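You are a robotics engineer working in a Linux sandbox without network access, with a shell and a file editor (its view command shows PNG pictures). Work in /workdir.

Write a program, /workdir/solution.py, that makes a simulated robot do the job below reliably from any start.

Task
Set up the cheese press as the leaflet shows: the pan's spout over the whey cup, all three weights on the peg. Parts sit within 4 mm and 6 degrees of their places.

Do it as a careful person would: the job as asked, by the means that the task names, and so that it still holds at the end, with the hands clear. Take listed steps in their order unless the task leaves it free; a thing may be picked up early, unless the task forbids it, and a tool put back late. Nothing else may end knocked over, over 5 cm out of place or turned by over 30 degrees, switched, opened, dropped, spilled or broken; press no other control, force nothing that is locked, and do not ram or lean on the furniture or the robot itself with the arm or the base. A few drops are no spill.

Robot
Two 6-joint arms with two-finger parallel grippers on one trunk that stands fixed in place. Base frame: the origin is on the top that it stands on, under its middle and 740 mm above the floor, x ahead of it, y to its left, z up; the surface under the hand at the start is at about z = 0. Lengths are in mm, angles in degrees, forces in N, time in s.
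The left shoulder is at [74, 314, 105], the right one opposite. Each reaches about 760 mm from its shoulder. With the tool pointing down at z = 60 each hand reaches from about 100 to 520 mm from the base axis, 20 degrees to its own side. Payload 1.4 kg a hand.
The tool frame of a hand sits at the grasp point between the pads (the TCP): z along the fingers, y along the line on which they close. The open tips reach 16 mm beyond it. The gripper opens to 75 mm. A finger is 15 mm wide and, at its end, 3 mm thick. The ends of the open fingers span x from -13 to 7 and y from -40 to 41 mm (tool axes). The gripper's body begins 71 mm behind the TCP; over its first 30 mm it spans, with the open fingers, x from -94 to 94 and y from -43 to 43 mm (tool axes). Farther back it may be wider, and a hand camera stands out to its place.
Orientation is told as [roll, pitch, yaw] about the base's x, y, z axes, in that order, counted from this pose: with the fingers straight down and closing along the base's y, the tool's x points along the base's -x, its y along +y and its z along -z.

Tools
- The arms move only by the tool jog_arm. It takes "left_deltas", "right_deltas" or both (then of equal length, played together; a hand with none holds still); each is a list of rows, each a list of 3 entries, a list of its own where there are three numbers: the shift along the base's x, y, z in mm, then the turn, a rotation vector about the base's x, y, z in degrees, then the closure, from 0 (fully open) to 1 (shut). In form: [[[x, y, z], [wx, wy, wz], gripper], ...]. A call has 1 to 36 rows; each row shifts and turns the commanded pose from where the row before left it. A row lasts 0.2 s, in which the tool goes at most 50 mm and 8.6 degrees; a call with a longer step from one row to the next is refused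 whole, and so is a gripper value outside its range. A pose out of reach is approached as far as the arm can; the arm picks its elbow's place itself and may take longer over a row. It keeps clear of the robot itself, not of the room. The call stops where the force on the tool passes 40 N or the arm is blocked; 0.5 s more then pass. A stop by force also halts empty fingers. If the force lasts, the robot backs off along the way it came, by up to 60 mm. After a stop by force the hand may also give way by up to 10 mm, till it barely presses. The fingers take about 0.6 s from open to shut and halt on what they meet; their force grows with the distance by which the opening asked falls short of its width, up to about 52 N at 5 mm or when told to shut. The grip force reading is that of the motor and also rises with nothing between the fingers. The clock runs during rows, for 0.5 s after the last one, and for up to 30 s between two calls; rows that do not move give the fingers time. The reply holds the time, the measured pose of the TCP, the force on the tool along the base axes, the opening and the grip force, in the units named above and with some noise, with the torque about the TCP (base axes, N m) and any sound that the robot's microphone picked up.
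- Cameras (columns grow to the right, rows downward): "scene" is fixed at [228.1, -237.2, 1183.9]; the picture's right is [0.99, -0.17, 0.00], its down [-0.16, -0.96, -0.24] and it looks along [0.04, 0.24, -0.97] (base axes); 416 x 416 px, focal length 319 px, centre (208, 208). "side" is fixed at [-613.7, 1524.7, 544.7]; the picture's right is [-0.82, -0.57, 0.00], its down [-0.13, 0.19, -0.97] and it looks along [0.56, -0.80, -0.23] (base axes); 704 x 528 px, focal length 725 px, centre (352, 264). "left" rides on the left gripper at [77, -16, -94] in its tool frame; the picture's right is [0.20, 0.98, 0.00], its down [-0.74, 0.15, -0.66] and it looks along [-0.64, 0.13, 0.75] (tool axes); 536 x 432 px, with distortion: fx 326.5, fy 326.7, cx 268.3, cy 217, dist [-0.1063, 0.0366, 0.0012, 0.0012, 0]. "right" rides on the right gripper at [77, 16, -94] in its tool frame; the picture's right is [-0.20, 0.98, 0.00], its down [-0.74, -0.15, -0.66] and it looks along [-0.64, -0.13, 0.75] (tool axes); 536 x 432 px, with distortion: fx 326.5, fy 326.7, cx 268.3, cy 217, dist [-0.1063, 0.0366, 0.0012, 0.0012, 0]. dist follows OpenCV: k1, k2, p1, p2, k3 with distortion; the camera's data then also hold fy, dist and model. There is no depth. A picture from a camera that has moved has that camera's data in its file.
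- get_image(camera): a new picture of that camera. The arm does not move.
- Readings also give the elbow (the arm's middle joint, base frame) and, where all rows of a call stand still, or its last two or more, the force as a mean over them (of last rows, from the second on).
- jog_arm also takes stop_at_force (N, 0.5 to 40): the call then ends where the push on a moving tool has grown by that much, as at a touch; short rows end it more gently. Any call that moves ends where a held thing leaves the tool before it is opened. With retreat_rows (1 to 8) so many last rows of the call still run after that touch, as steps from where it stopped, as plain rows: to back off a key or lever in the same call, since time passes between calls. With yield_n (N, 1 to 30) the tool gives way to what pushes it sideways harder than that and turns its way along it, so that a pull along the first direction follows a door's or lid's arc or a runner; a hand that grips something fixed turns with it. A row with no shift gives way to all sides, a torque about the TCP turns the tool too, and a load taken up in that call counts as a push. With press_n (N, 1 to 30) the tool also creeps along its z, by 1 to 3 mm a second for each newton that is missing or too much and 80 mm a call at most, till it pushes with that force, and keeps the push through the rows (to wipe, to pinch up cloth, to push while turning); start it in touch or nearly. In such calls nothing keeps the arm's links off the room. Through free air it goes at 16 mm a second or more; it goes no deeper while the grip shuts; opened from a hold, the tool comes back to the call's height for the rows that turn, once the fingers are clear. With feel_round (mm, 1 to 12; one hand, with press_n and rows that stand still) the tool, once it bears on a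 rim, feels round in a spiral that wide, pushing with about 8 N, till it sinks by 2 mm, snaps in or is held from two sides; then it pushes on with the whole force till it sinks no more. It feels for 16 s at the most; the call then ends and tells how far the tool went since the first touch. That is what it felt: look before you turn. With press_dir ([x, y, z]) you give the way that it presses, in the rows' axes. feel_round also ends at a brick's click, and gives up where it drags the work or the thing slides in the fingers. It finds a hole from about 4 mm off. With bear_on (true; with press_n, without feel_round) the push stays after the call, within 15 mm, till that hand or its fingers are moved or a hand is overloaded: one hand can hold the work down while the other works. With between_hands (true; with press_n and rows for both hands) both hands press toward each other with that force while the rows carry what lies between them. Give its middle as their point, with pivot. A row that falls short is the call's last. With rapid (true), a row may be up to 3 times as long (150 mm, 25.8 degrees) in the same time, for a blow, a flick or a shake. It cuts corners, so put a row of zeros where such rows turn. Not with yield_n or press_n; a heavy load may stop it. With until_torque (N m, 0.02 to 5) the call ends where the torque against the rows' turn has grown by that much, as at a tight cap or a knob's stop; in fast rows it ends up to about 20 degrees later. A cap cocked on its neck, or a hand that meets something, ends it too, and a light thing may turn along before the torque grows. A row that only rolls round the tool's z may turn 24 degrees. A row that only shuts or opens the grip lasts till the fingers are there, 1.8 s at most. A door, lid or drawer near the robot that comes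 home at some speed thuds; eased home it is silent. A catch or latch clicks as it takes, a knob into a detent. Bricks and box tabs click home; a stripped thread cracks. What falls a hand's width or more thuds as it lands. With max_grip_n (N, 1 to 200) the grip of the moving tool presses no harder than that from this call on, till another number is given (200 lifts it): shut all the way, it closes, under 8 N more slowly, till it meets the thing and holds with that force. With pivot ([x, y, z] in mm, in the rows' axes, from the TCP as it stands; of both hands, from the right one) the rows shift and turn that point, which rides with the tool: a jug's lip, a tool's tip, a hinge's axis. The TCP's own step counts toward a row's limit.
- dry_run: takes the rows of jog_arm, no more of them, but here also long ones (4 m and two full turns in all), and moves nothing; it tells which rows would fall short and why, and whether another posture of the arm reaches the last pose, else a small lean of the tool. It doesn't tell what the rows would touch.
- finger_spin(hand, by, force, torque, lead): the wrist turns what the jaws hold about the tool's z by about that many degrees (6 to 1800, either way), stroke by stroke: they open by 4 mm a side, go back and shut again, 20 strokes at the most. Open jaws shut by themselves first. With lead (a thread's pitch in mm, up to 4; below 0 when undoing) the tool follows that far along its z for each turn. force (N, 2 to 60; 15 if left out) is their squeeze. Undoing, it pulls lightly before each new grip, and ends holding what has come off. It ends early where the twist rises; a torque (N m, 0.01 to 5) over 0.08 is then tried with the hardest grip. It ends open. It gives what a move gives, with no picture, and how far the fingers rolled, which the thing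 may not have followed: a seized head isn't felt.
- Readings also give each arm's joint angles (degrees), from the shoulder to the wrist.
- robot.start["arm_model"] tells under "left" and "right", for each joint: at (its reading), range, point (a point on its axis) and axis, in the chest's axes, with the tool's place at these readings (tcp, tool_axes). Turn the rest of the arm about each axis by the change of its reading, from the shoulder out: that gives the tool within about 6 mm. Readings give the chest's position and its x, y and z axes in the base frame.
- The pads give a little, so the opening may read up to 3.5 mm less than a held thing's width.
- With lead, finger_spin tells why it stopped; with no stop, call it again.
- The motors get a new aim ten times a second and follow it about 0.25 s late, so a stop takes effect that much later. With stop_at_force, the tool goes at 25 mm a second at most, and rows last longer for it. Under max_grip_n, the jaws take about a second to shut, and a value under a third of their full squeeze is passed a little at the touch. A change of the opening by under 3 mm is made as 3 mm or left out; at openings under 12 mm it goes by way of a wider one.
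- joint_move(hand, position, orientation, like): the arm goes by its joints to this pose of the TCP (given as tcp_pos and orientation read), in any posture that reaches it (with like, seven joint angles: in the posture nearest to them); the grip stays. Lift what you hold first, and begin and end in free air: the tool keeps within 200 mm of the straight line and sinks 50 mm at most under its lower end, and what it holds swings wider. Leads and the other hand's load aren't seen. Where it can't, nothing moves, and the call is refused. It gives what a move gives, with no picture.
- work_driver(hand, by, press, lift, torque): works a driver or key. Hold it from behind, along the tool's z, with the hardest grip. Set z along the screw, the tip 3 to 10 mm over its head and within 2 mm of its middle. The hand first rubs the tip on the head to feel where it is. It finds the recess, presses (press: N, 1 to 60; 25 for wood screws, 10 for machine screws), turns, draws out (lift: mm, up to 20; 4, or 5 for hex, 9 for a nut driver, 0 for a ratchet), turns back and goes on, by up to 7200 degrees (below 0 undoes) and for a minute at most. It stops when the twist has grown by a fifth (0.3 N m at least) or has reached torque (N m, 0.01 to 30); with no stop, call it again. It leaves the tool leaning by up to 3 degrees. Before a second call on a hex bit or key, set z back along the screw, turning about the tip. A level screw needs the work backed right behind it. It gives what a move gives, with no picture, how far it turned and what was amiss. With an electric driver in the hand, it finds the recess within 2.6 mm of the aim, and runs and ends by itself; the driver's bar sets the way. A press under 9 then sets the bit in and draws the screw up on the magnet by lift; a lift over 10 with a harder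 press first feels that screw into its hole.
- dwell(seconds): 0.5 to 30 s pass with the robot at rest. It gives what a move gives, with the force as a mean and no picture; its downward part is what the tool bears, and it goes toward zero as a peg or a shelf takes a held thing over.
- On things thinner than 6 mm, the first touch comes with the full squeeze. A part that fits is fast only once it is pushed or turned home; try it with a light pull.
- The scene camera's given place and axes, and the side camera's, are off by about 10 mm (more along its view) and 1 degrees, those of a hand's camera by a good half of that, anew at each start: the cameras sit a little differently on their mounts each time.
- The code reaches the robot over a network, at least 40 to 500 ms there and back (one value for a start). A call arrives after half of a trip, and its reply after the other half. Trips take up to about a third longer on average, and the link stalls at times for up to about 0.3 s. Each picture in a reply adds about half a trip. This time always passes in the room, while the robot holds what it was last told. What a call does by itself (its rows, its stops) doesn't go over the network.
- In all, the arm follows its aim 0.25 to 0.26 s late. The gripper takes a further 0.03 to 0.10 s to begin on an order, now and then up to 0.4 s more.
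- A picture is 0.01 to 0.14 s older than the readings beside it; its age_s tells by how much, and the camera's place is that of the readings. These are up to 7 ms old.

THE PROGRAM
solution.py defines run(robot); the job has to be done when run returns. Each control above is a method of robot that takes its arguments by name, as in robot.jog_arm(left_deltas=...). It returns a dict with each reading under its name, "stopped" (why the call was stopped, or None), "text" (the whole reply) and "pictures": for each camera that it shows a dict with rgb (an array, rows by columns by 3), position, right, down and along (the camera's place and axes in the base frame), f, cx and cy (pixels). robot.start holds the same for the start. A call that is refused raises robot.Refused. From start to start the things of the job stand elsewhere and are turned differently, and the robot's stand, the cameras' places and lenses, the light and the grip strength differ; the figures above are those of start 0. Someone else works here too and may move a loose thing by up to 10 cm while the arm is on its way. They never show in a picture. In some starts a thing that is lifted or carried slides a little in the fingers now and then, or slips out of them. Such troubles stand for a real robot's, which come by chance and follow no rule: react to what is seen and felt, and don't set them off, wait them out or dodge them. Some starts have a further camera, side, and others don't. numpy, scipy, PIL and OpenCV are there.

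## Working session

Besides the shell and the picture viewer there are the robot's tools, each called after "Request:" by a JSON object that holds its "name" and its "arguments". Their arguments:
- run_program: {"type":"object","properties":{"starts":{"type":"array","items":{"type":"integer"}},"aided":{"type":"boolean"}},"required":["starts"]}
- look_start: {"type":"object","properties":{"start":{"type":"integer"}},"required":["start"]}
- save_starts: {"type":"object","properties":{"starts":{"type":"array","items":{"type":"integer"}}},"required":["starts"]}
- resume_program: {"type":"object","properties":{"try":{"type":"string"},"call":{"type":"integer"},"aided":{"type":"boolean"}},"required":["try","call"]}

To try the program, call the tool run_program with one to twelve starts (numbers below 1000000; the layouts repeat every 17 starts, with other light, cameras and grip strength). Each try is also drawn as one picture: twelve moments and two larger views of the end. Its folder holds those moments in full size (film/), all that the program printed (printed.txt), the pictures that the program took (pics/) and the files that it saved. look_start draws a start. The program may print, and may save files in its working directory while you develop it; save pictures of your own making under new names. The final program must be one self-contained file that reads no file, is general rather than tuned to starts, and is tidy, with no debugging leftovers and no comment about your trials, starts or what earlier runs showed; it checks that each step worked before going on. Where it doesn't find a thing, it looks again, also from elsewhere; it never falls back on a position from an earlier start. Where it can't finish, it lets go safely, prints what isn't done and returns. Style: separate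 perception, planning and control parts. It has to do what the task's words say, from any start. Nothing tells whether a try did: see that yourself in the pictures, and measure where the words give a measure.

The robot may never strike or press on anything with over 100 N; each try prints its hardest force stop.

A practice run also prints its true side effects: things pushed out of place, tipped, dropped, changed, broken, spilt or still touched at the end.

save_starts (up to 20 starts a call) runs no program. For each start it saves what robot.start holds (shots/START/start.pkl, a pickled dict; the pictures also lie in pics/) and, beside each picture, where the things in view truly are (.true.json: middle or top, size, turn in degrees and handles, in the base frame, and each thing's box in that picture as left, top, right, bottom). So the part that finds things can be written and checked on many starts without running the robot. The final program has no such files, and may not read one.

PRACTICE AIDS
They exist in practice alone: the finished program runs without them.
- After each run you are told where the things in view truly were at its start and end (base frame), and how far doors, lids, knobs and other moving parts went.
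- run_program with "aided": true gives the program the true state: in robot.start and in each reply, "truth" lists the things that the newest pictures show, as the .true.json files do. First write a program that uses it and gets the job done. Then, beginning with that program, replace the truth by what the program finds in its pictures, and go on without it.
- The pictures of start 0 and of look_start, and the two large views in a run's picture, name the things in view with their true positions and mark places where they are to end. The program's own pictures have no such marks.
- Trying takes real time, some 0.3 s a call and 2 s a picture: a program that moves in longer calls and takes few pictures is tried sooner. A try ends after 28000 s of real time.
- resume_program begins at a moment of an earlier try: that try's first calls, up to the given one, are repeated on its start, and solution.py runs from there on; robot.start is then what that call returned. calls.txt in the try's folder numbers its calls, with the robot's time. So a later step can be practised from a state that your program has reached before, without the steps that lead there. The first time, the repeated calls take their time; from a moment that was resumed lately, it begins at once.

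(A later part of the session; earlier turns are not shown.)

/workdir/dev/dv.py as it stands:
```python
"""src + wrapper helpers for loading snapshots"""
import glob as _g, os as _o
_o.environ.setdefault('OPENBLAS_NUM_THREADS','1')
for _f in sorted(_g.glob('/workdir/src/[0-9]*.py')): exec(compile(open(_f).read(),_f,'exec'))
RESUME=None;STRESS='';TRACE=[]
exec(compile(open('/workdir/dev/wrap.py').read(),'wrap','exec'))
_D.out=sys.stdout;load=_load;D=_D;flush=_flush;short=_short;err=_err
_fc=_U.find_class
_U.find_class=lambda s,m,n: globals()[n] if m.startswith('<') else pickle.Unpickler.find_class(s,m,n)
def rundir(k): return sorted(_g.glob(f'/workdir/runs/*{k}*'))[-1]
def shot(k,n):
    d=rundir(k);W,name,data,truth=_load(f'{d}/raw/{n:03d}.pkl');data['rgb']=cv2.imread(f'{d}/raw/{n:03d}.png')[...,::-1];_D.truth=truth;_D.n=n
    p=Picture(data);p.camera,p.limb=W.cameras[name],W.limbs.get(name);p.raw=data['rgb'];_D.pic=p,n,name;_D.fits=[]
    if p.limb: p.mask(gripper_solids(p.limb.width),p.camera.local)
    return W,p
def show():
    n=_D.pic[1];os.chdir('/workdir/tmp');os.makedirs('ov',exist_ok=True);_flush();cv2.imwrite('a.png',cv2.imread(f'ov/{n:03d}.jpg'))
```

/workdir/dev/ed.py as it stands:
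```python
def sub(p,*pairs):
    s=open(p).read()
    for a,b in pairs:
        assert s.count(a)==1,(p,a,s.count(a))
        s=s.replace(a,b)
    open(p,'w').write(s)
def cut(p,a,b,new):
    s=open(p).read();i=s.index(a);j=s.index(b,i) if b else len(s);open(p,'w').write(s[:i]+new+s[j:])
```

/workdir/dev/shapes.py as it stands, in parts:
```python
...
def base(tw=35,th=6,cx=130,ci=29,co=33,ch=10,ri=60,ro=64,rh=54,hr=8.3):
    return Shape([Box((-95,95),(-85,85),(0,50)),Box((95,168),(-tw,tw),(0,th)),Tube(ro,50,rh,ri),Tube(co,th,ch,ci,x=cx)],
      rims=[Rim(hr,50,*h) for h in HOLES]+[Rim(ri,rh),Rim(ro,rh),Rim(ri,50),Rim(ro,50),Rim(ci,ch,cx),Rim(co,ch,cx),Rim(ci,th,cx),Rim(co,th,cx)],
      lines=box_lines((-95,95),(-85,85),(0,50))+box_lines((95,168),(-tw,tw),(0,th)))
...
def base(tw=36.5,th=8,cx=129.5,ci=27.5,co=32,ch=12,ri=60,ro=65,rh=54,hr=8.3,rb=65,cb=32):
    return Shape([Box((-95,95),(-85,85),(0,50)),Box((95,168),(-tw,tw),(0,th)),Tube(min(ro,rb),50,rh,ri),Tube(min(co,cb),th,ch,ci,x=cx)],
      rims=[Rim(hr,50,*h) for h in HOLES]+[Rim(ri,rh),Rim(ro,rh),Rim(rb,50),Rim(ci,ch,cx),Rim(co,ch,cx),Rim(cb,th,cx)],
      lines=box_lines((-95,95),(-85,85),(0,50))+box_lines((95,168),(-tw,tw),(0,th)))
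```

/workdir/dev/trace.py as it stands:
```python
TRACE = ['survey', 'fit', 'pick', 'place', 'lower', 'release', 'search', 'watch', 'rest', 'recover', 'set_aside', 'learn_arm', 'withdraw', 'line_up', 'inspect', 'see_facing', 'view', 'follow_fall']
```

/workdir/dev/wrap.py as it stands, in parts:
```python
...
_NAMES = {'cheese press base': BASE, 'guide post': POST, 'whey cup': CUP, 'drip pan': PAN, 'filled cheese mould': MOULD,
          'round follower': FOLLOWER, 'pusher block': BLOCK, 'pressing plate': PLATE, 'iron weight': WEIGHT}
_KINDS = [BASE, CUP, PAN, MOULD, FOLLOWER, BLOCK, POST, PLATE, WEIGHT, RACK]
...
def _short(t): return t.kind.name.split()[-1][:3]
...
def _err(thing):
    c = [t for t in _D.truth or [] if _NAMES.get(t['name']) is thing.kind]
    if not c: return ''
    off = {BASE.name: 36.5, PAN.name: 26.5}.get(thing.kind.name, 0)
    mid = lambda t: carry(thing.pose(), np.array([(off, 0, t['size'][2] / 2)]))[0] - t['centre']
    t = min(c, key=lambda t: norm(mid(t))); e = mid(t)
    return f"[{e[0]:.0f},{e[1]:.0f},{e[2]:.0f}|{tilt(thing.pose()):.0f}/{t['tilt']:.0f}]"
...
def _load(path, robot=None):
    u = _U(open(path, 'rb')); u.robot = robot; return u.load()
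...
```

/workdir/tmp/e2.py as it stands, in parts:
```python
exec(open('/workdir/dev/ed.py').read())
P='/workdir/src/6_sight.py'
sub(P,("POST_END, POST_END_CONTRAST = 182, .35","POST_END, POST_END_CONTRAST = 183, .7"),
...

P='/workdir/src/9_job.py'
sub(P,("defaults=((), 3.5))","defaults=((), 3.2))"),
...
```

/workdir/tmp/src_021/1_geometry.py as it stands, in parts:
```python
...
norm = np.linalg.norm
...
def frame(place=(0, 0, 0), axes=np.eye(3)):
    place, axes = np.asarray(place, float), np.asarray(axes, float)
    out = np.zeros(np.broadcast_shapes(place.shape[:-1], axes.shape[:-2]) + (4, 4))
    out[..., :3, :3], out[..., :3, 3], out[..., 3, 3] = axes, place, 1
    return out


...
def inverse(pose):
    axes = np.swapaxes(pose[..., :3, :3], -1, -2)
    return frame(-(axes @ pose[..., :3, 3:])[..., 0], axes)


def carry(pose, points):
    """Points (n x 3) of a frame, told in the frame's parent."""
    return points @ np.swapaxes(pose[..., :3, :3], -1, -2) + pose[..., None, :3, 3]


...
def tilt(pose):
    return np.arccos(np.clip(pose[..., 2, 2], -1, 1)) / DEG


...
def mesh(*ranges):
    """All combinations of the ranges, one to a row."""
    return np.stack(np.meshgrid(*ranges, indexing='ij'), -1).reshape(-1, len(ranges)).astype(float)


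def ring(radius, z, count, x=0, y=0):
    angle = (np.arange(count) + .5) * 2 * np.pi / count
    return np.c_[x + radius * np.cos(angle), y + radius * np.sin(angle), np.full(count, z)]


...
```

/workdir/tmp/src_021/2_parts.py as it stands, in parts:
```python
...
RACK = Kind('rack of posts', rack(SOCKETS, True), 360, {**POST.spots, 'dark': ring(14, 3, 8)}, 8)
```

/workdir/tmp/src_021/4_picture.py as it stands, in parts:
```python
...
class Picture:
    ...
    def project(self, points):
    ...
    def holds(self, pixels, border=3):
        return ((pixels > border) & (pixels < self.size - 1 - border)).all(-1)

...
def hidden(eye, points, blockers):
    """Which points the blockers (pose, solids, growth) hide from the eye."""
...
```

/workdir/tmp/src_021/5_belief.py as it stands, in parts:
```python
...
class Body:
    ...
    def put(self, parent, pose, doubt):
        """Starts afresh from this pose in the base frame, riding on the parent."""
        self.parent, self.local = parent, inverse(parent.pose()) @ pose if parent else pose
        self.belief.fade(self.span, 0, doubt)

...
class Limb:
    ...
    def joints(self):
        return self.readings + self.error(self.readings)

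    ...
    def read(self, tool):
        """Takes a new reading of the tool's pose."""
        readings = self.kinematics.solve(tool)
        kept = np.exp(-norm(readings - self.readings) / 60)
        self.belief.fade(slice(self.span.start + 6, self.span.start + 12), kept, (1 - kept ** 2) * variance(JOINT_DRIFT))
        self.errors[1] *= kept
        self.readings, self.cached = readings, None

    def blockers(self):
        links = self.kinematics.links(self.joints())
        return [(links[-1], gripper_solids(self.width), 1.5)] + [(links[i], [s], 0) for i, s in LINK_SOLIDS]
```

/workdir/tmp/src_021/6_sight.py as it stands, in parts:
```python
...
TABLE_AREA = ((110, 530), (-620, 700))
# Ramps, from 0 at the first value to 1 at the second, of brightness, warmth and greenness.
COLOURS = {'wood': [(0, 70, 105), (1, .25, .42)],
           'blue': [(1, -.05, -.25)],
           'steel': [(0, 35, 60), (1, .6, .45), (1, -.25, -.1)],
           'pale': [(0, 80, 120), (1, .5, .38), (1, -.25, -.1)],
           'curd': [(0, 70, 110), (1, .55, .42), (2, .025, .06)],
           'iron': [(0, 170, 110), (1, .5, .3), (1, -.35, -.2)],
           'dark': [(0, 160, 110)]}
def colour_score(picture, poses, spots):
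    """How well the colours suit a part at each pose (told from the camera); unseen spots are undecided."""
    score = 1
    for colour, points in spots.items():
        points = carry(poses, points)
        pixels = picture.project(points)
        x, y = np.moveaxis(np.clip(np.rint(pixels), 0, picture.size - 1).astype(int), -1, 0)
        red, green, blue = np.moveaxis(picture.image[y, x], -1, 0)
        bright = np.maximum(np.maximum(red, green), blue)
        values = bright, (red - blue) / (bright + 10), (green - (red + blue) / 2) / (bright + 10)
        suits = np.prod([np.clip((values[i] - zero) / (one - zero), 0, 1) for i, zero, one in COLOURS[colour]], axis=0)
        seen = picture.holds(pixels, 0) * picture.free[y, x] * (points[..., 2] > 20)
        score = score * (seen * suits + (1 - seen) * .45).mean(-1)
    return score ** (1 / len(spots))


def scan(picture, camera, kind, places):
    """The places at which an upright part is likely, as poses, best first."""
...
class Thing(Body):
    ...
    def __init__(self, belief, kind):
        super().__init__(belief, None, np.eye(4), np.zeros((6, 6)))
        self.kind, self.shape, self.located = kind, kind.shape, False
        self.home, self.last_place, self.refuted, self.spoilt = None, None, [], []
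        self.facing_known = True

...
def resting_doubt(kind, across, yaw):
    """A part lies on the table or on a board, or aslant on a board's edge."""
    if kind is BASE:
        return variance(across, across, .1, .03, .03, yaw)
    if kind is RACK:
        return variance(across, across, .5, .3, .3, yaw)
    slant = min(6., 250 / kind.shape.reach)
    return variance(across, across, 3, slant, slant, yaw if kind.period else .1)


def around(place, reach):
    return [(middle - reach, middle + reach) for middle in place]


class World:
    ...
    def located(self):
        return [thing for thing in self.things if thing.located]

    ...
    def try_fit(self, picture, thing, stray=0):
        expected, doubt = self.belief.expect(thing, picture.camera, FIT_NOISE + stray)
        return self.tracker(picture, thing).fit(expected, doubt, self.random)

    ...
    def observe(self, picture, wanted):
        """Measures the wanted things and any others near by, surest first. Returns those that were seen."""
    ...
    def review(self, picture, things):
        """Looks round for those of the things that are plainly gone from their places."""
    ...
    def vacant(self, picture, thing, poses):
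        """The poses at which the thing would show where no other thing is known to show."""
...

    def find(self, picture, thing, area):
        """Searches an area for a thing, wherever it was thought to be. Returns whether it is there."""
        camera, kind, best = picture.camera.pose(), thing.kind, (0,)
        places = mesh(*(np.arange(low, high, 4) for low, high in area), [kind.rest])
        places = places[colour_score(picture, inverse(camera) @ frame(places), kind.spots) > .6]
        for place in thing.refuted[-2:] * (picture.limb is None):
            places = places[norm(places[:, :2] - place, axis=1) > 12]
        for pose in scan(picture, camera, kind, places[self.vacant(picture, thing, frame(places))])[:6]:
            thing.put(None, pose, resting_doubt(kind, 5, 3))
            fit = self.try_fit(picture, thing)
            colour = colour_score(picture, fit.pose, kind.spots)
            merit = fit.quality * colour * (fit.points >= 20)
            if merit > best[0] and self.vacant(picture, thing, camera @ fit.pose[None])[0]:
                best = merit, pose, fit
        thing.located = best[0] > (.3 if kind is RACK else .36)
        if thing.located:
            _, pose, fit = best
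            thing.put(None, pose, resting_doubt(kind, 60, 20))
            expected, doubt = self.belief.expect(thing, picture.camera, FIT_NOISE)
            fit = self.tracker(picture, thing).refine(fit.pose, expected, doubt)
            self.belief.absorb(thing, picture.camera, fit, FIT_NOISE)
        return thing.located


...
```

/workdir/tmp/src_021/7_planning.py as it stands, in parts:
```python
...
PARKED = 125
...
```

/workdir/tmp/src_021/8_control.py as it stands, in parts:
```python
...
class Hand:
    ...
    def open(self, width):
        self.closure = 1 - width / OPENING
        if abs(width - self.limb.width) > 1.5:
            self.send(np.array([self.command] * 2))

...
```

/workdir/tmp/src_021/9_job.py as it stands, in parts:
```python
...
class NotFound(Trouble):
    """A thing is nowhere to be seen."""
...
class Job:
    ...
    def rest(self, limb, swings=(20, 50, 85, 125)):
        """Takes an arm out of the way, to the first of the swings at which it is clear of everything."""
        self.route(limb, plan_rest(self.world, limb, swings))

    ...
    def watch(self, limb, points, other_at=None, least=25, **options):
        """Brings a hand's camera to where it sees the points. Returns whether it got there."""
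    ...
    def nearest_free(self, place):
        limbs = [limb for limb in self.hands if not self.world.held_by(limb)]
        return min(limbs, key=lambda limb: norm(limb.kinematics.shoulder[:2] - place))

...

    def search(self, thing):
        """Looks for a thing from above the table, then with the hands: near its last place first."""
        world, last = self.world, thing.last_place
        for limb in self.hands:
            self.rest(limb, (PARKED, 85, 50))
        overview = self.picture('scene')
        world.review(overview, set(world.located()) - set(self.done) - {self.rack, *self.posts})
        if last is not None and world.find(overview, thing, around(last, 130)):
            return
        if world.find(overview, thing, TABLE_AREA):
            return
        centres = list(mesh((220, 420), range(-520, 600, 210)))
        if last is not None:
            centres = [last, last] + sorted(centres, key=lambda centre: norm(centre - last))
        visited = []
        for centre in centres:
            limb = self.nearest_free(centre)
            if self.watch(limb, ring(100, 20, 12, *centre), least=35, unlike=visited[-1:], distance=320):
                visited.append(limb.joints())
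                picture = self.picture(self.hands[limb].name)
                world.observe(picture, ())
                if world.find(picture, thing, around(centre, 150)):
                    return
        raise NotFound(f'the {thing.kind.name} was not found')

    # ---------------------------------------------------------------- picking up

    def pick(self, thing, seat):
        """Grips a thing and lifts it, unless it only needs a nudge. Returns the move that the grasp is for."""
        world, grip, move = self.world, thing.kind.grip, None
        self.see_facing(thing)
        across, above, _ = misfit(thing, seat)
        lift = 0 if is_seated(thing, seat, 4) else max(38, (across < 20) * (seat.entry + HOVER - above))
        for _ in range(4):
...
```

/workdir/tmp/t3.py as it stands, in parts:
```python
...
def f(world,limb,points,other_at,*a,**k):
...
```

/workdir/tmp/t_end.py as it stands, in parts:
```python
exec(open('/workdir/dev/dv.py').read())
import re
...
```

```bash
cd /workdir && python3 - <<'E'
import cv2,numpy as np
r='/workdir/runs/021_start216/raw/'
a=cv2.imread(r+'034.png');c=cv2.resize(a[20:150,150:300],None,fx=432/130,fy=432/130,interpolation=cv2.INTER_CUBIC)
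cv2.imwrite('/workdir/tmp/a.png',np.hstack([c,cv2.imread(r+'049.png'),cv2.imread(r+'052.png')]))
E
cat > tmp/t.py <<'E'
exec(open('/workdir/dev/dv.py').read())
for n in (34,46,49,52,67):
    W,p=shot('021_start216',n);thing=[t for t in W.things if not t.located][0];kind=thing.kind;cam=p.camera.pose()
    tr=[t for t in D.truth if t['name']=='iron weight' and t['tilt']>5]
    if not tr: print(n,'not in view');continue
    c=np.array(tr[0]['centre'])+W.base.pose()[:3,3]*0
    places=mesh(np.arange(c[0]-40,c[0]+40,4),np.arange(c[1]-40,c[1]+40,4),[7])
    col=colour_score(p,inverse(cam)@frame(places),kind.spots);v=W.vacant(p,thing,frame(places))
    print(n,'col max',col.max().round(2),places[col.argmax()],'vacant',v[col>.6].mean() if (col>.6).any() else None)
    for pose in scan(p,cam,kind,places[(col>.6)&v])[:3]:
        thing.put(None,pose,resting_doubt(kind,5,3));f=W.try_fit(p,thing);print('  ',pose[:3,3],round(f.quality,2),f.points,colour_score(p,f.pose,kind.spots).round(2),tilt(cam@f.pose).round())
E
python3 tmp/t.py
```

```text
Traceback (most recent call last):
  File "/workdir/tmp/t.py", line 6, in <module>
    c=np.array(tr[0]['centre'])+W.base.pose()[:3,3]*0
                                ^^^^^^
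AttributeError: 'World' object has no attribute 'base'
```

View /workdir/tmp/a.png

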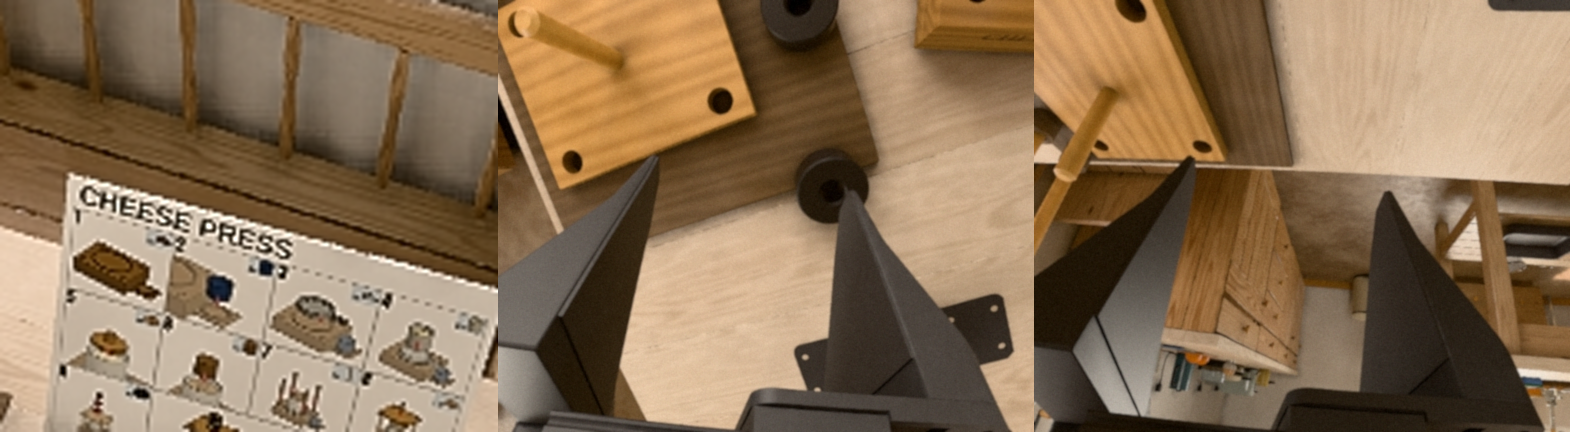

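```bash
cd /workdir && sed -i "s/+W.base.pose()\[:3,3\]\*0//" tmp/t.py && python3 tmp/t.py; python3 - <<'E'
import cv2,numpy as np
r='/workdir/runs/021_start216/raw/'
a=cv2.imread(r+'034.png');c=cv2.resize(a[90:200,150:290],None,fx=4,fy=4,interpolation=cv2.INTER_CUBIC)
cv2.imwrite('/workdir/tmp/a.png',c)
E
```

```text
34 col max 0.47 [227. 296.   7.] vacant None
46 col max 0.45 [195. 280.   7.] vacant None
49 col max 0.45 [195. 308.   7.] vacant None
52 col max 0.46 [239. 356.   7.] vacant None
67 col max 0.95 [247. 324.   7.] vacant 1.0
   [247. 320.   7.] 0.48 110 0.84 12.0
   [243. 336.   7.] 0.46 111 0.83 12.0
   [227. 316.   7.] 0.48 110 0.84 12.0
```

View /workdir/tmp/a.png

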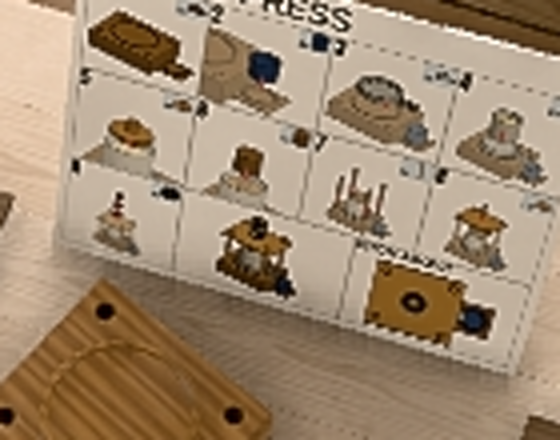

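```bash
cd /workdir && cat > dev/colours.py <<'E'
"""collects the colours at the spots of loose parts, from scene and hand pictures of the survey"""
exec(open('/workdir/dev/dv.py').read())
import re
out=[]
for d in sorted(_g.glob('/workdir/runs/0[12]*_start*')):
    if d.split('/')[-1][:3] not in('017','018','019','021'): continue
    ns=sorted(int(f.split('/')[-1][:-4]) for f in _g.glob(d+'/raw/*.pkl'))
    try: W1=_load(f'{d}/raw/{ns[9]:03d}.pkl')[0]
    except Exception as e: continue
    for n in ns[:10]+ns[10:120:6]:
        W,p=shot(d[-12:],n)
        if p.limb is None and n==ns[0]: W=W1;p.camera=W.cameras['scene']
        elif n<ns[3]: continue
        view=inverse(p.camera.pose())
        for t in W.located():
            if t.parent or t.kind is RACK: continue
            e=_err(t)
            if not e or norm(np.array(re.findall(r'-?\d+',e)[:3],float))>30: continue
            for c,pts in t.kind.spots.items():
                P=carry(t.pose(),pts);S=carry(view,P);px=p.project(S)
                ok=p.holds(px)&(S[:,2]>20)&~hidden(p.camera.pose()[:3,3],P,W.blockers(p.limb,t))
                x,y=np.clip(np.rint(px),0,p.size-1).astype(int).T;ok&=p.free[y,x]>.9
                if ok.mean()>.85: out.append((d[-3:],n,p.limb is None,_short(t),c,p.image[y,x][ok]))
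pickle.dump(out,open('/workdir/tmp/colours.pkl','wb'))
E
python3 dev/colours.py; cat > tmp/t.py <<'E'
exec(open('/workdir/dev/dv.py').read())
import collections
R=pickle.load(open('/workdir/tmp/colours.pkl','rb'));q=collections.defaultdict(list)
for s,n,sc,k,c,rgb in R:
    r,g,b=rgb.T;br=rgb.max(1);v=br,(r-b)/(br+10),(g-(r+b)/2)/(br+10)
    su=np.prod([np.clip((v[i]-z)/(o-z),0,1) for i,z,o in COLOURS[c]],0).mean()
    q[k,c,sc].append((round(float(su),2),s,np.median(rgb,0).astype(int).tolist()))
for k in sorted(q):
    v=sorted(q[k]);print(k,len(v),'p5',v[len(v)//20][0],*[f'{a}@{b}{c}'.replace(' ','') for a,b,c in v[:4]])
E
python3 tmp/t.py
```

```text
('bas', 'wood', False) 288 p5 0.23 0.0@111[201,184,165] 0.02@106[138,138,137] 0.03@218[227,203,183] 0.04@205[138,117,103]
('bas', 'wood', True) 55 p5 0.89 0.79@109[100,77,46] 0.8@109[100,77,47] 0.89@123[103,76,43] 0.97@206[124,84,42]
('blo', 'wood', False) 84 p5 0.33 0.0@226[146,131,112] 0.05@110[22,19,14] 0.08@110[22,18,14] 0.26@110[28,19,14]
('blo', 'wood', True) 42 p5 0.91 0.89@109[105,79,40] 0.89@209[114,87,33] 0.91@109[105,79,40] 0.91@213[131,99,49]
('cup', 'blue', False) 100 p5 0.71 0.0@107[103,74,35] 0.0@121[87,62,26] 0.0@206[128,86,36] 0.35@115[82,68,50]
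('cup', 'blue', True) 13 p5 1.0 1.0@107[3,21,54] 1.0@109[0,9,31] 1.0@109[1,10,32] 1.0@110[2,23,50]
('fol', 'wood', False) 74 p5 0.63 0.38@209[178,155,127] 0.51@115[122,101,63] 0.56@109[122,97,63] 0.63@118[121,89,46]
('fol', 'wood', True) 55 p5 0.92 0.83@123[109,82,41] 0.9@122[150,119,63] 0.92@109[124,102,61] 0.92@109[125,103,62]
('mou', 'curd', False) 63 p5 0.0 0.0@103[201,199,187] 0.0@104[183,179,166] 0.0@109[215,218,223] 0.0@110[200,188,173]
('mou', 'curd', True) 56 p5 0.91 0.91@123[112,107,78] 0.91@206[136,118,79] 0.91@206[138,121,81] 0.92@105[165,149,97]
('mou', 'pale', False) 51 p5 0.57 0.43@211[119,82,41] 0.54@106[149,144,129] 0.57@225[140,117,86] 0.69@216[164,147,125]
('mou', 'pale', True) 56 p5 0.76 0.67@109[110,111,97] 0.68@109[111,111,96] 0.76@125[151,147,112] 0.77@123[116,111,86]
('pan', 'steel', False) 49 p5 0.74 0.52@102[89,67,36] 0.68@106[93,102,108] 0.74@223[98,90,78] 0.77@115[100,101,97]
('pan', 'steel', True) 43 p5 0.98 0.92@106[76,72,68] 0.96@123[67,60,51] 0.98@224[88,76,55] 0.99@206[96,80,64]
('pla', 'wood', False) 124 p5 0.48 0.19@111[220,203,161] 0.2@208[201,177,149] 0.41@103[224,192,155] 0.43@118[207,178,140]
('pla', 'wood', True) 17 p5 0.98 0.98@111[233,183,114] 0.98@111[233,183,116] 1.0@105[211,158,91] 1.0@105[211,158,91]
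('wei', 'iron', False) 735 p5 0.14 0.0@112[147,110,57] 0.0@129[184,135,75] 0.0@129[243,188,129] 0.0@217[215,169,102]
('wei', 'iron', True) 161 p5 0.79 0.62@112[34,28,17] 0.63@112[33,27,17] 0.67@124[42,33,22] 0.7@216[46,36,26]
```

```bash
cd /workdir && cat > tmp/e3.py <<'E'
exec(open('/workdir/dev/ed.py').read())
P='/workdir/src/6_sight.py'
sub(P,("of brightness, warmth and greenness.","of brightness, warmth, greenness and warmth in the dark."),
("'iron': [(0, 170, 110), (1, .5, .3), (1, -.35, -.2)]","'iron': [(0, 170, 110), (3, .38, .26), (1, -.35, -.2)]"),
("""        values = bright, (red - blue) / (bright + 10), (green - (red + blue) / 2) / (bright + 10)
""","""        values = (bright, (red - blue) / (bright + 10), (green - (red + blue) / 2) / (bright + 10),
                  (red - blue) / (bright + 45))
"""),
("min(6., 250 / kind.shape.reach)","min(7.5, 280 / kind.shape.reach)"),
("    def find(self, picture, thing, area):","    def find(self, picture, thing, area, strictness=1):"),
("kind.spots) > .6]","kind.spots) > .6 * strictness]"),
("best[0] > (.3 if kind is RACK else .36)","best[0] > (.3 if kind is RACK else .36) * strictness"))
P='/workdir/src/9_job.py'
cut(P,"    def search(self","    # ---------------------------------------------------------------- picking up",'''    def search(self, thing):
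        """Searches for a thing. If nothing looks just like it, a poorer likeness will do."""
        if not any(self.sweep(thing, strictness) for strictness in (1, .7)):
            raise NotFound(f'the {thing.kind.name} was not found')

    def sweep(self, thing, strictness):
        """Looks from above the table, then with the hands: near the thing's last place first."""
        world, last = self.world, thing.last_place
        for limb in self.hands:
            self.rest(limb, (PARKED, 85, 50))
        overview = self.picture('scene')
        world.review(overview, set(world.located()) - set(self.done) - {self.rack, *self.posts})
        areas = [TABLE_AREA] if last is None else [around(last, 130), TABLE_AREA]
        if any(world.find(overview, thing, area, strictness) for area in areas):
            return True
        centres, visited = list(mesh((230, 410), range(-520, 600, 180))), []
        if last is not None:
            centres = [last, last] + sorted(centres, key=lambda centre: norm(centre - last))
        for centre in centres:
            limb = self.nearest_free(centre)
            if self.watch(limb, ring(100, 20, 12, *centre), least=35, unlike=visited[-1:], distance=320, steep=.7):
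                visited.append(limb.joints())
                picture = self.picture(self.hands[limb].name)
                world.observe(picture, ())
                if world.find(picture, thing, around(centre, 170), strictness):
                    return True
        return False

''')
E
python3 tmp/e3.py; cat > dev/surveytest.py <<'E'
"""surveytest.py part parts : first scene picture of each run, finds vs truth"""
exec(open('/workdir/dev/dv.py').read())
import re
_log=lambda *a:None
a,b=map(int,sys.argv[1:3])
for d in [d for d in sorted(_g.glob('/workdir/runs/0[12]*_start*')) if d.split('/')[-1][:3] in('017','018','019','021','022','023')][a::b]:
    ns=sorted(int(f.split('/')[-1][:-4]) for f in _g.glob(d+'/raw/*.pkl'))
    W,p=shot(d[-12:],ns[0]);w=[];E=[]
    for t in W.things:
        t.__dict__.setdefault('last_place',None);t.__dict__.setdefault('refuted',[])
        ok=W.find(p,t,TABLE_AREA);e=_err(t)
        if not ok: w.append('NO '+_short(t));continue
        if e: E.append((_short(t),np.array(re.findall(r'-?\d+',e)[:2],float)))
    m=np.median([e for _,e in E],0)
    w+=[f'{k}{e-m}' for k,e in E if norm(e-m)>16]
    if w: print(d[-12:],*w,flush=True)
E
(python3 dev/surveytest.py 0 2 > tmp/d1.txt 2>&1 &); python3 dev/surveytest.py 1 2 > tmp/d2.txt 2>&1; sleep 8; cat tmp/d1.txt tmp/d2.txt
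```

```text
017_start108 pan[ -1. -51.]
017_start109 NO pla NO pan
017_start111 pan[  2. -55.]
```

```bash
cd /workdir && grep -B32 -A3 'lower -> False' runs/021_start218/out.txt | grep -vE 'doubt|open' | cut -c1-170 | tail -28; for d in runs/021_start2*; do echo -n "${d##*start}: "; grep -E '^(fit|pick|view) ' $d/out.txt | awk '{printf "%s", $1=="fit"? " "$2:substr($1,1,1)}'; echo; done
```

```text
  #174 t257 mv r v12 n1 d3 to[335 176 130] off[-1.   0.  -0.1] 0.3deg F[-1  0 -4] 
  #176 t259 mv r v12 n1 d1 to[335 176 130] off[-0.9 -0.5  1.1] 0.1deg F[-2 -5 -5] 
  #178 t260 mv r v12 n1 d1 to[335 176 130] off[ 0.3  0.3 -0.6] 0.2deg F[-3 -5 -6] 
  spout False -169.7>-169.7 [-170.0]
  #179 see r: bas72/105d1[-3,6,0|0/0] pan69/182d1[-2,7,0|0/0] mou53/298d0[-2,6,0|0/1] pla76/218d1[-7,5,1|0/0] wei75/120d0[-5,4,2|0/0]
  spout True -166.8>-166.8 [-170.0]
  #180 see l: bas66/402d0[-3,6,0|0/0] panW65>78/185d0[-2,5,-0|0/0] mou67/105d0[-3,6,0|1/1] cup63/114d0[-3,5,0|0/0] wei76/73d0[-6,7,1|1/0] wei84/121d0[-5,8,0|0/0] pos76/60
  #182 t264 mv r v12 n1 d2 to[335 176 130] off[1.9 1.4 0.3] 0.6deg F[ 3  5 -1] 
  #184 t266 mv r v12 n1 d2 to[335 176 130] off[-0.8  0.5 -1. ] 0.1deg F[-2 -2 -5] 
  #186 t267 mv r v12 n1 d1 to[335 176 130] off[1.4 0.2 4.2] 0.5deg F[ 0  0 -4] 
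  #188 t269 mv r v12 n1 d4 to[335 176 130] off[-0.2  1.7 -1.3] 0.3deg F[3 5 2] 
  spout False -166.7>-166.7 [-170.0]
  #189 see r: bas60/133d2[-3,7,0|0/0] pan64/186d1[-2,5,-0|0/0] mou54/299d1[-2,6,1|1/0] pla74/220d1[-7,5,1|0/0] wei71/121d0[-5,4,2|0/0]
  spout True -166.9>-166.9 [-170.0]
  #190 see l: bas69/392d0[-3,7,0|0/0] pan78/185d0[-2,5,-0|0/0] mou62/102d1[-3,6,1|0/0] cup63/115d0[-3,5,0|0/0] wei79/73d0[-6,7,1|1/0] wei83/121d0[-5,8,0|0/0] pos77/61d0[-
  #192 t274 mv r v12 n1 d3 to[335 176 129] off[ 1.5  1.1 -0.7] 0.2deg F[ 4  6 -2] 
  #194 t275 mv r v12 n1 d2 to[335 176 129] off[-1.  -0.7 -0.2] 0.1deg F[ 8 11  1] 
  #196 t277 mv r v12 n1 d1 to[335 176 129] off[ 0.2 -2.5  0.8] 0.5deg F[-2 -3 -3] 
  #198 t278 mv r v12 n1 d3 to[335 176 129] off[-0.  -0.4  4.4] 0.2deg F[5 8 1] 
  #200 t280 mv r v4 n2 d5 to[335 175 129] off[ 0.3  1.  -0.2] 0.4deg F[3 6 0] 
  spout False -167.7>-167.7 [-170.0]
  #201 see r: bas65/110d1[-3,7,0|0/0] pan64/179d1[-2,5,-0|0/0] mou56/298d1[-2,7,1|1/0] pla76/218d1[-7,5,1|0/0] wei76/121d0[-5,4,2|0/0]
  spout True -167.4>-167.4 [-170.0]
  #202 see l: bas68/397d0[-3,6,0|0/0] pan79/184d1[-2,5,-0|0/0] mou67/102d1[-3,7,-0|1/0] cup58/116d0[-3,5,0|0/0] wei75/73d0[-6,7,1|1/0] wei82/121d0[-5,8,0|0/0] pos77/61d0[
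  lower -> False
  lower misfit [ 3.9 -0.   0.7]
  #204 t285 mv r v12 n4 d25 to[335 176 153] off[ 0.5 -0.8 -2.1] 0.2deg F[-3 -5 -7] 
line_up mou #204 t285
216: 
217:  cupp panpv moup folp blopvp posp pospv posp posp plap weip weipp weip
218:  cupp panpv moup folp blop posp posp posp posp plap weip weip weip
219:  cupp panpv moup folp blop posp posp posp posp plap weip weip weip
220:  cupp panpv moup folp blop posp posp posp posp plap weip weip weip
221:  cuppp panpv moup folpvp blop posp posp posp posp plap weip weip weipp
222:  cupp panpv moup folp blop posp posp posp posp plap weip weip weip
223:  cupp panpv moup folp blopvpv posp posp posp posp plap weip weip weip
224:  cuppp panpv moup folp blopp posp posp posp posp plap weip weip weip
225:  cupp panppv moup folp blop posp posp posp posp plap weip weip weip
226:  cuppp panpv moupvp folp blop posp posp posp posp plap weip weip weippp
227:  cupp panpv moup folp blop posp posp posp posp plap weip weip weip
```

```bash
cd /workdir; ls; wc -l src/*; ls runs | tail -20; cat dev/build.py
```

```text
dev
pics
runs
shots
solution.py
src
start0
tmp
   187 src/1_geometry.py
   129 src/2_parts.py
   124 src/3_robot.py
   182 src/4_picture.py
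   129 src/5_belief.py
   376 src/6_sight.py
   395 src/7_planning.py
   162 src/8_control.py
   523 src/9_job.py
  2207 total
019_start209
019_start210
019_start211
019_start212
019_start213
019_start214
019_start215
020_start204
021_start216
021_start217
021_start218
021_start219
021_start220
021_start221
021_start222
021_start223
021_start224
021_start225
021_start226
021_start227
"""build.py [final] [resume=path]"""
import sys,glob
a=dict(x.split('=') if '=' in x else (x,1) for x in sys.argv[1:])
s=''.join(open(f).read() for f in sorted(glob.glob('/workdir/src/[0-9]*.py'))).rstrip('\n')+'\n'
if 'final' not in a:
    s+=f"\nRESUME = {a.get('resume')!r}\nSTRESS = {a.get('stress', '')!r}\n"+open('/workdir/dev/trace.py').read()+open('/workdir/dev/wrap.py').read()
compile(s,'solution.py','exec');open('/workdir/solution.py','w').write(s);print(len(s.split('\n')),'lines')
```

```bash
cd /workdir; cat src/8_*.py
```

```text
# ======================================================================================
# Control: the soft joints are led past their friction and their sag
# ======================================================================================

FRICTION = np.array([.25, .6, .52, .65, .5, .42])
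STIFFNESS = np.array([1.4, 1.4, 1.4, .25, .25, .25])
CLOSE_ENOUGH = np.array([.04, .04, .04, .1, .1, .15])
Pace = namedtuple('Pace', 'shift turn')
LIMIT, FAST, LADEN, SLOW, CREEP = Pace(47, 8.1), Pace(40, 7), Pace(26, 5), Pace(12, 3), Pace(4, 1.5)


class Stopped(Trouble):
    """The robot ended a move early."""


class Hand:
    """Drives one arm and its gripper. Paths and poses are true ones, not readings."""

    def __init__(self, robot, name, limb):
        self.robot, self.name, self.limb, self.kinematics = robot, name, limb, limb.kinematics
        self.command, self.closure, self.push = limb.readings.copy(), 0., ()
        self.bias, self.empty_bias, self.friction = np.zeros(6), np.zeros(6), FRICTION.copy()

    def send(self, commands, **options):
        """Plays commanded joint angles, one to a row; a step that is too long for a row is split."""
        path = np.r_[[self.command], commands]
        commands = np.concatenate([np.linspace(a, b, int(rows) + 2)[1:]
                                   for a, b, rows in zip(path, path[1:], self.strides(path, LIMIT))])
        for first in range(0, len(commands), 36):
            chunk = np.r_[[self.command], commands[first:first + 36]]
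            reply = self.jog(self.kinematics.tool(chunk), options)
            self.command = chunk[-1]
            self.limb.read(read_tool(reply, self.name))
            self.limb.width = reply[self.name + '_grip_width']
            if reply['stopped'] or 'out of reach' in reply['text']:
                self.command, self.bias = self.limb.readings - self.sag(self.limb.readings), np.zeros(6)
                raise Stopped(f"the {self.name} arm stopped: {reply['stopped'] or 'out of reach'}")

    def jog(self, poses, options):
        steps = np.diff(poses[:, :3, 3], axis=0)
        turns = Rotation.from_matrix((poses[1:] @ inverse(poses[:-1]))[:, :3, :3]).as_rotvec(degrees=True)
        deltas = {self.name + '_deltas': [[list(step), list(spun), self.closure] for step, spun in zip(steps, turns)]}
        try:
            if steps.any() and 'fall short' in self.robot.dry_run(**deltas)['text']:
                raise OutOfReach(f'the {self.name} arm can not get there')
            return self.robot.jog_arm(**deltas, **options)
        except self.robot.Refused as refusal:
            raise OutOfReach(f'the {self.name} arm refused: {refusal}') from refusal

    def strides(self, path, pace):
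        """How many rows each step of a path takes."""
        steps = np.diff(self.kinematics.tool(path), axis=0)
        turns = norm(steps[:, :3, :3], axis=(1, 2)) / (np.sqrt(2) * DEG)
        return np.maximum(norm(steps[:, :3, 3], axis=1) / pace.shift, turns / pace.turn)

    def sag(self, joints):
        return self.kinematics.torques(joints, self.limb.load + self.push) / STIFFNESS

    def timed(self, path, pace):
        """A path cut into rows that start and end gently."""
        fine = np.concatenate([np.linspace(a, b, int(norm(b - a) / 2) + 2)[1:] for a, b in zip(path, path[1:])])
        fine = np.r_[path[:1], fine]
        length = np.r_[0, np.cumsum(self.strides(fine, pace) + 1e-9)]
        for count in range(1, 1000):
            speeds = np.minimum(1, np.minimum(np.arange(1, count + 1) / 2.5, np.arange(count, 0, -1) ** 1.5 / 5))
            if speeds.sum() >= length[-1]:
                break
        marks = np.cumsum(speeds) * length[-1] / speeds.sum()
        return np.array([np.interp(marks, length, column) for column in fine.T]).T

    def follow(self, path, pace, free=True):
        """Leads the joints along a path. In free air, what they miss at its end teaches their friction."""
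        limb, before = self.limb, self.limb.readings
        start = limb.joints()
        anchor, way, commands = start - limb.error(before), np.zeros(6), []
        for joints in self.timed(np.r_[[start], path], pace):
            target = joints - limb.error(joints - limb.errors[0])
            moving = np.abs(target - anchor) > CLOSE_ENOUGH
            way, anchor = np.where(moving, np.sign(target - anchor), way), np.where(moving, target, anchor)
            commands.append(target - self.sag(target) + self.bias + way * self.friction)
        self.send(np.array(commands + commands[-1:]))
        if free:
            missed = np.clip(target - limb.readings, -1.5, 1.5)
            stuck = (way != 0) & ((limb.readings - before) * way < CLOSE_ENOUGH / 2)
            missed = np.where(stuck, way * np.maximum(missed * way, .1), missed)
            self.bias += .4 * missed
            self.friction = np.clip(.9 * self.friction + .1 * FRICTION + .25 * way * missed, .2 * FRICTION, 2 * FRICTION)

    def line(self, start, end):
        """Joint angles along the straight way between two tool poses."""
        twist = to_twist(inverse(start) @ end)
        shares = np.linspace(0, 1, int(norm(twist) / 10) + 2)[:, None]
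        path = self.kinematics.solve(start @ from_twist(shares * twist))
        readings = path[1:] - self.limb.errors[0]
        if not ((readings > JOINT_LOW - .01) & (readings < JOINT_HIGH + .01)).all():
            raise OutOfReach(f'the {self.name} arm can not get there')
        return path

    def glide(self, tool, pace=SLOW, free=True):
        self.follow(self.line(self.limb.pose(), tool)[1:], pace, free)

    def miss(self, tool, point):
        """How far a point of the tool frame is from where the tool pose would have it."""
        return (carry(tool, point[None]) - carry(self.limb.pose(), point[None]))[0]

    def settle(self, tool, point=np.zeros(3), across=1., along=1.5, tries=7):
        """Corrects until the point is where the tool pose wants it. Returns whether it got there."""
        bias, before = self.bias.copy(), np.inf
        for attempt in range(tries + 1):
            miss, turned = self.miss(tool, point), norm(to_twist(inverse(tool) @ self.limb.pose())[3:])
            if norm(miss[:2]) < across and abs(miss[2]) < along and turned < 1:
                return True
            if norm(miss) > max(18, .7 * before):
                self.bias = bias
                self.glide(self.limb.pose(), free=False)
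                raise Stopped(f'the {self.name} arm is held up')
            if attempt < tries:
                self.glide(tool)
            before = norm(miss)
        return False

    def press(self, tool, push=0, wiggle=0):
        """Goes to a pose in touch with the work, pushing the load down (N) and circling (mm) if asked."""
        load = self.limb.load
        circle = [shift(*point) @ tool for point in ring(wiggle, 0, 6)] if wiggle else []
        path = np.r_[self.line(self.limb.pose(), tool)[1:], self.kinematics.solve(np.array(circle + [tool]))]
        self.push = tuple((link, place, -push / 9.81) for link, place, _ in load)
        try:
            self.follow(path, SLOW if tool[2, 3] > self.limb.pose()[2, 3] + 20 else CREEP, False)
        finally:
            self.push = ()

    def sink(self):
        """Goes straight down until the load bears on something."""
        height = np.inf
        while height - self.limb.pose()[2, 3] > 2:
            height = self.limb.pose()[2, 3]
            self.press(shift(z=-10) @ self.limb.pose())

    def open(self, width):
        self.closure = 1 - width / OPENING
        if abs(width - self.limb.width) > 1.5:
            self.send(np.array([self.command] * 2))

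    def wait(self):
        self.send(np.array([self.command] * 4))

    def holds(self, width):
        """Whether the shut fingers stand as far apart as a thing of this width keeps them."""
        return max(width - 5, 1.2) < self.limb.width < width + 4

    def unload(self):
        """Stops bearing the load, so that the hand stays put when it opens."""
        tool = self.limb.pose()
        self.limb.load, self.bias = (), (self.bias + self.empty_bias) / 2
        self.glide(tool, free=False)

    def shut(self, force):
        self.closure, self.empty_bias = 1., self.bias.copy()
        self.send(np.array([self.command] * 3), max_grip_n=force)
```

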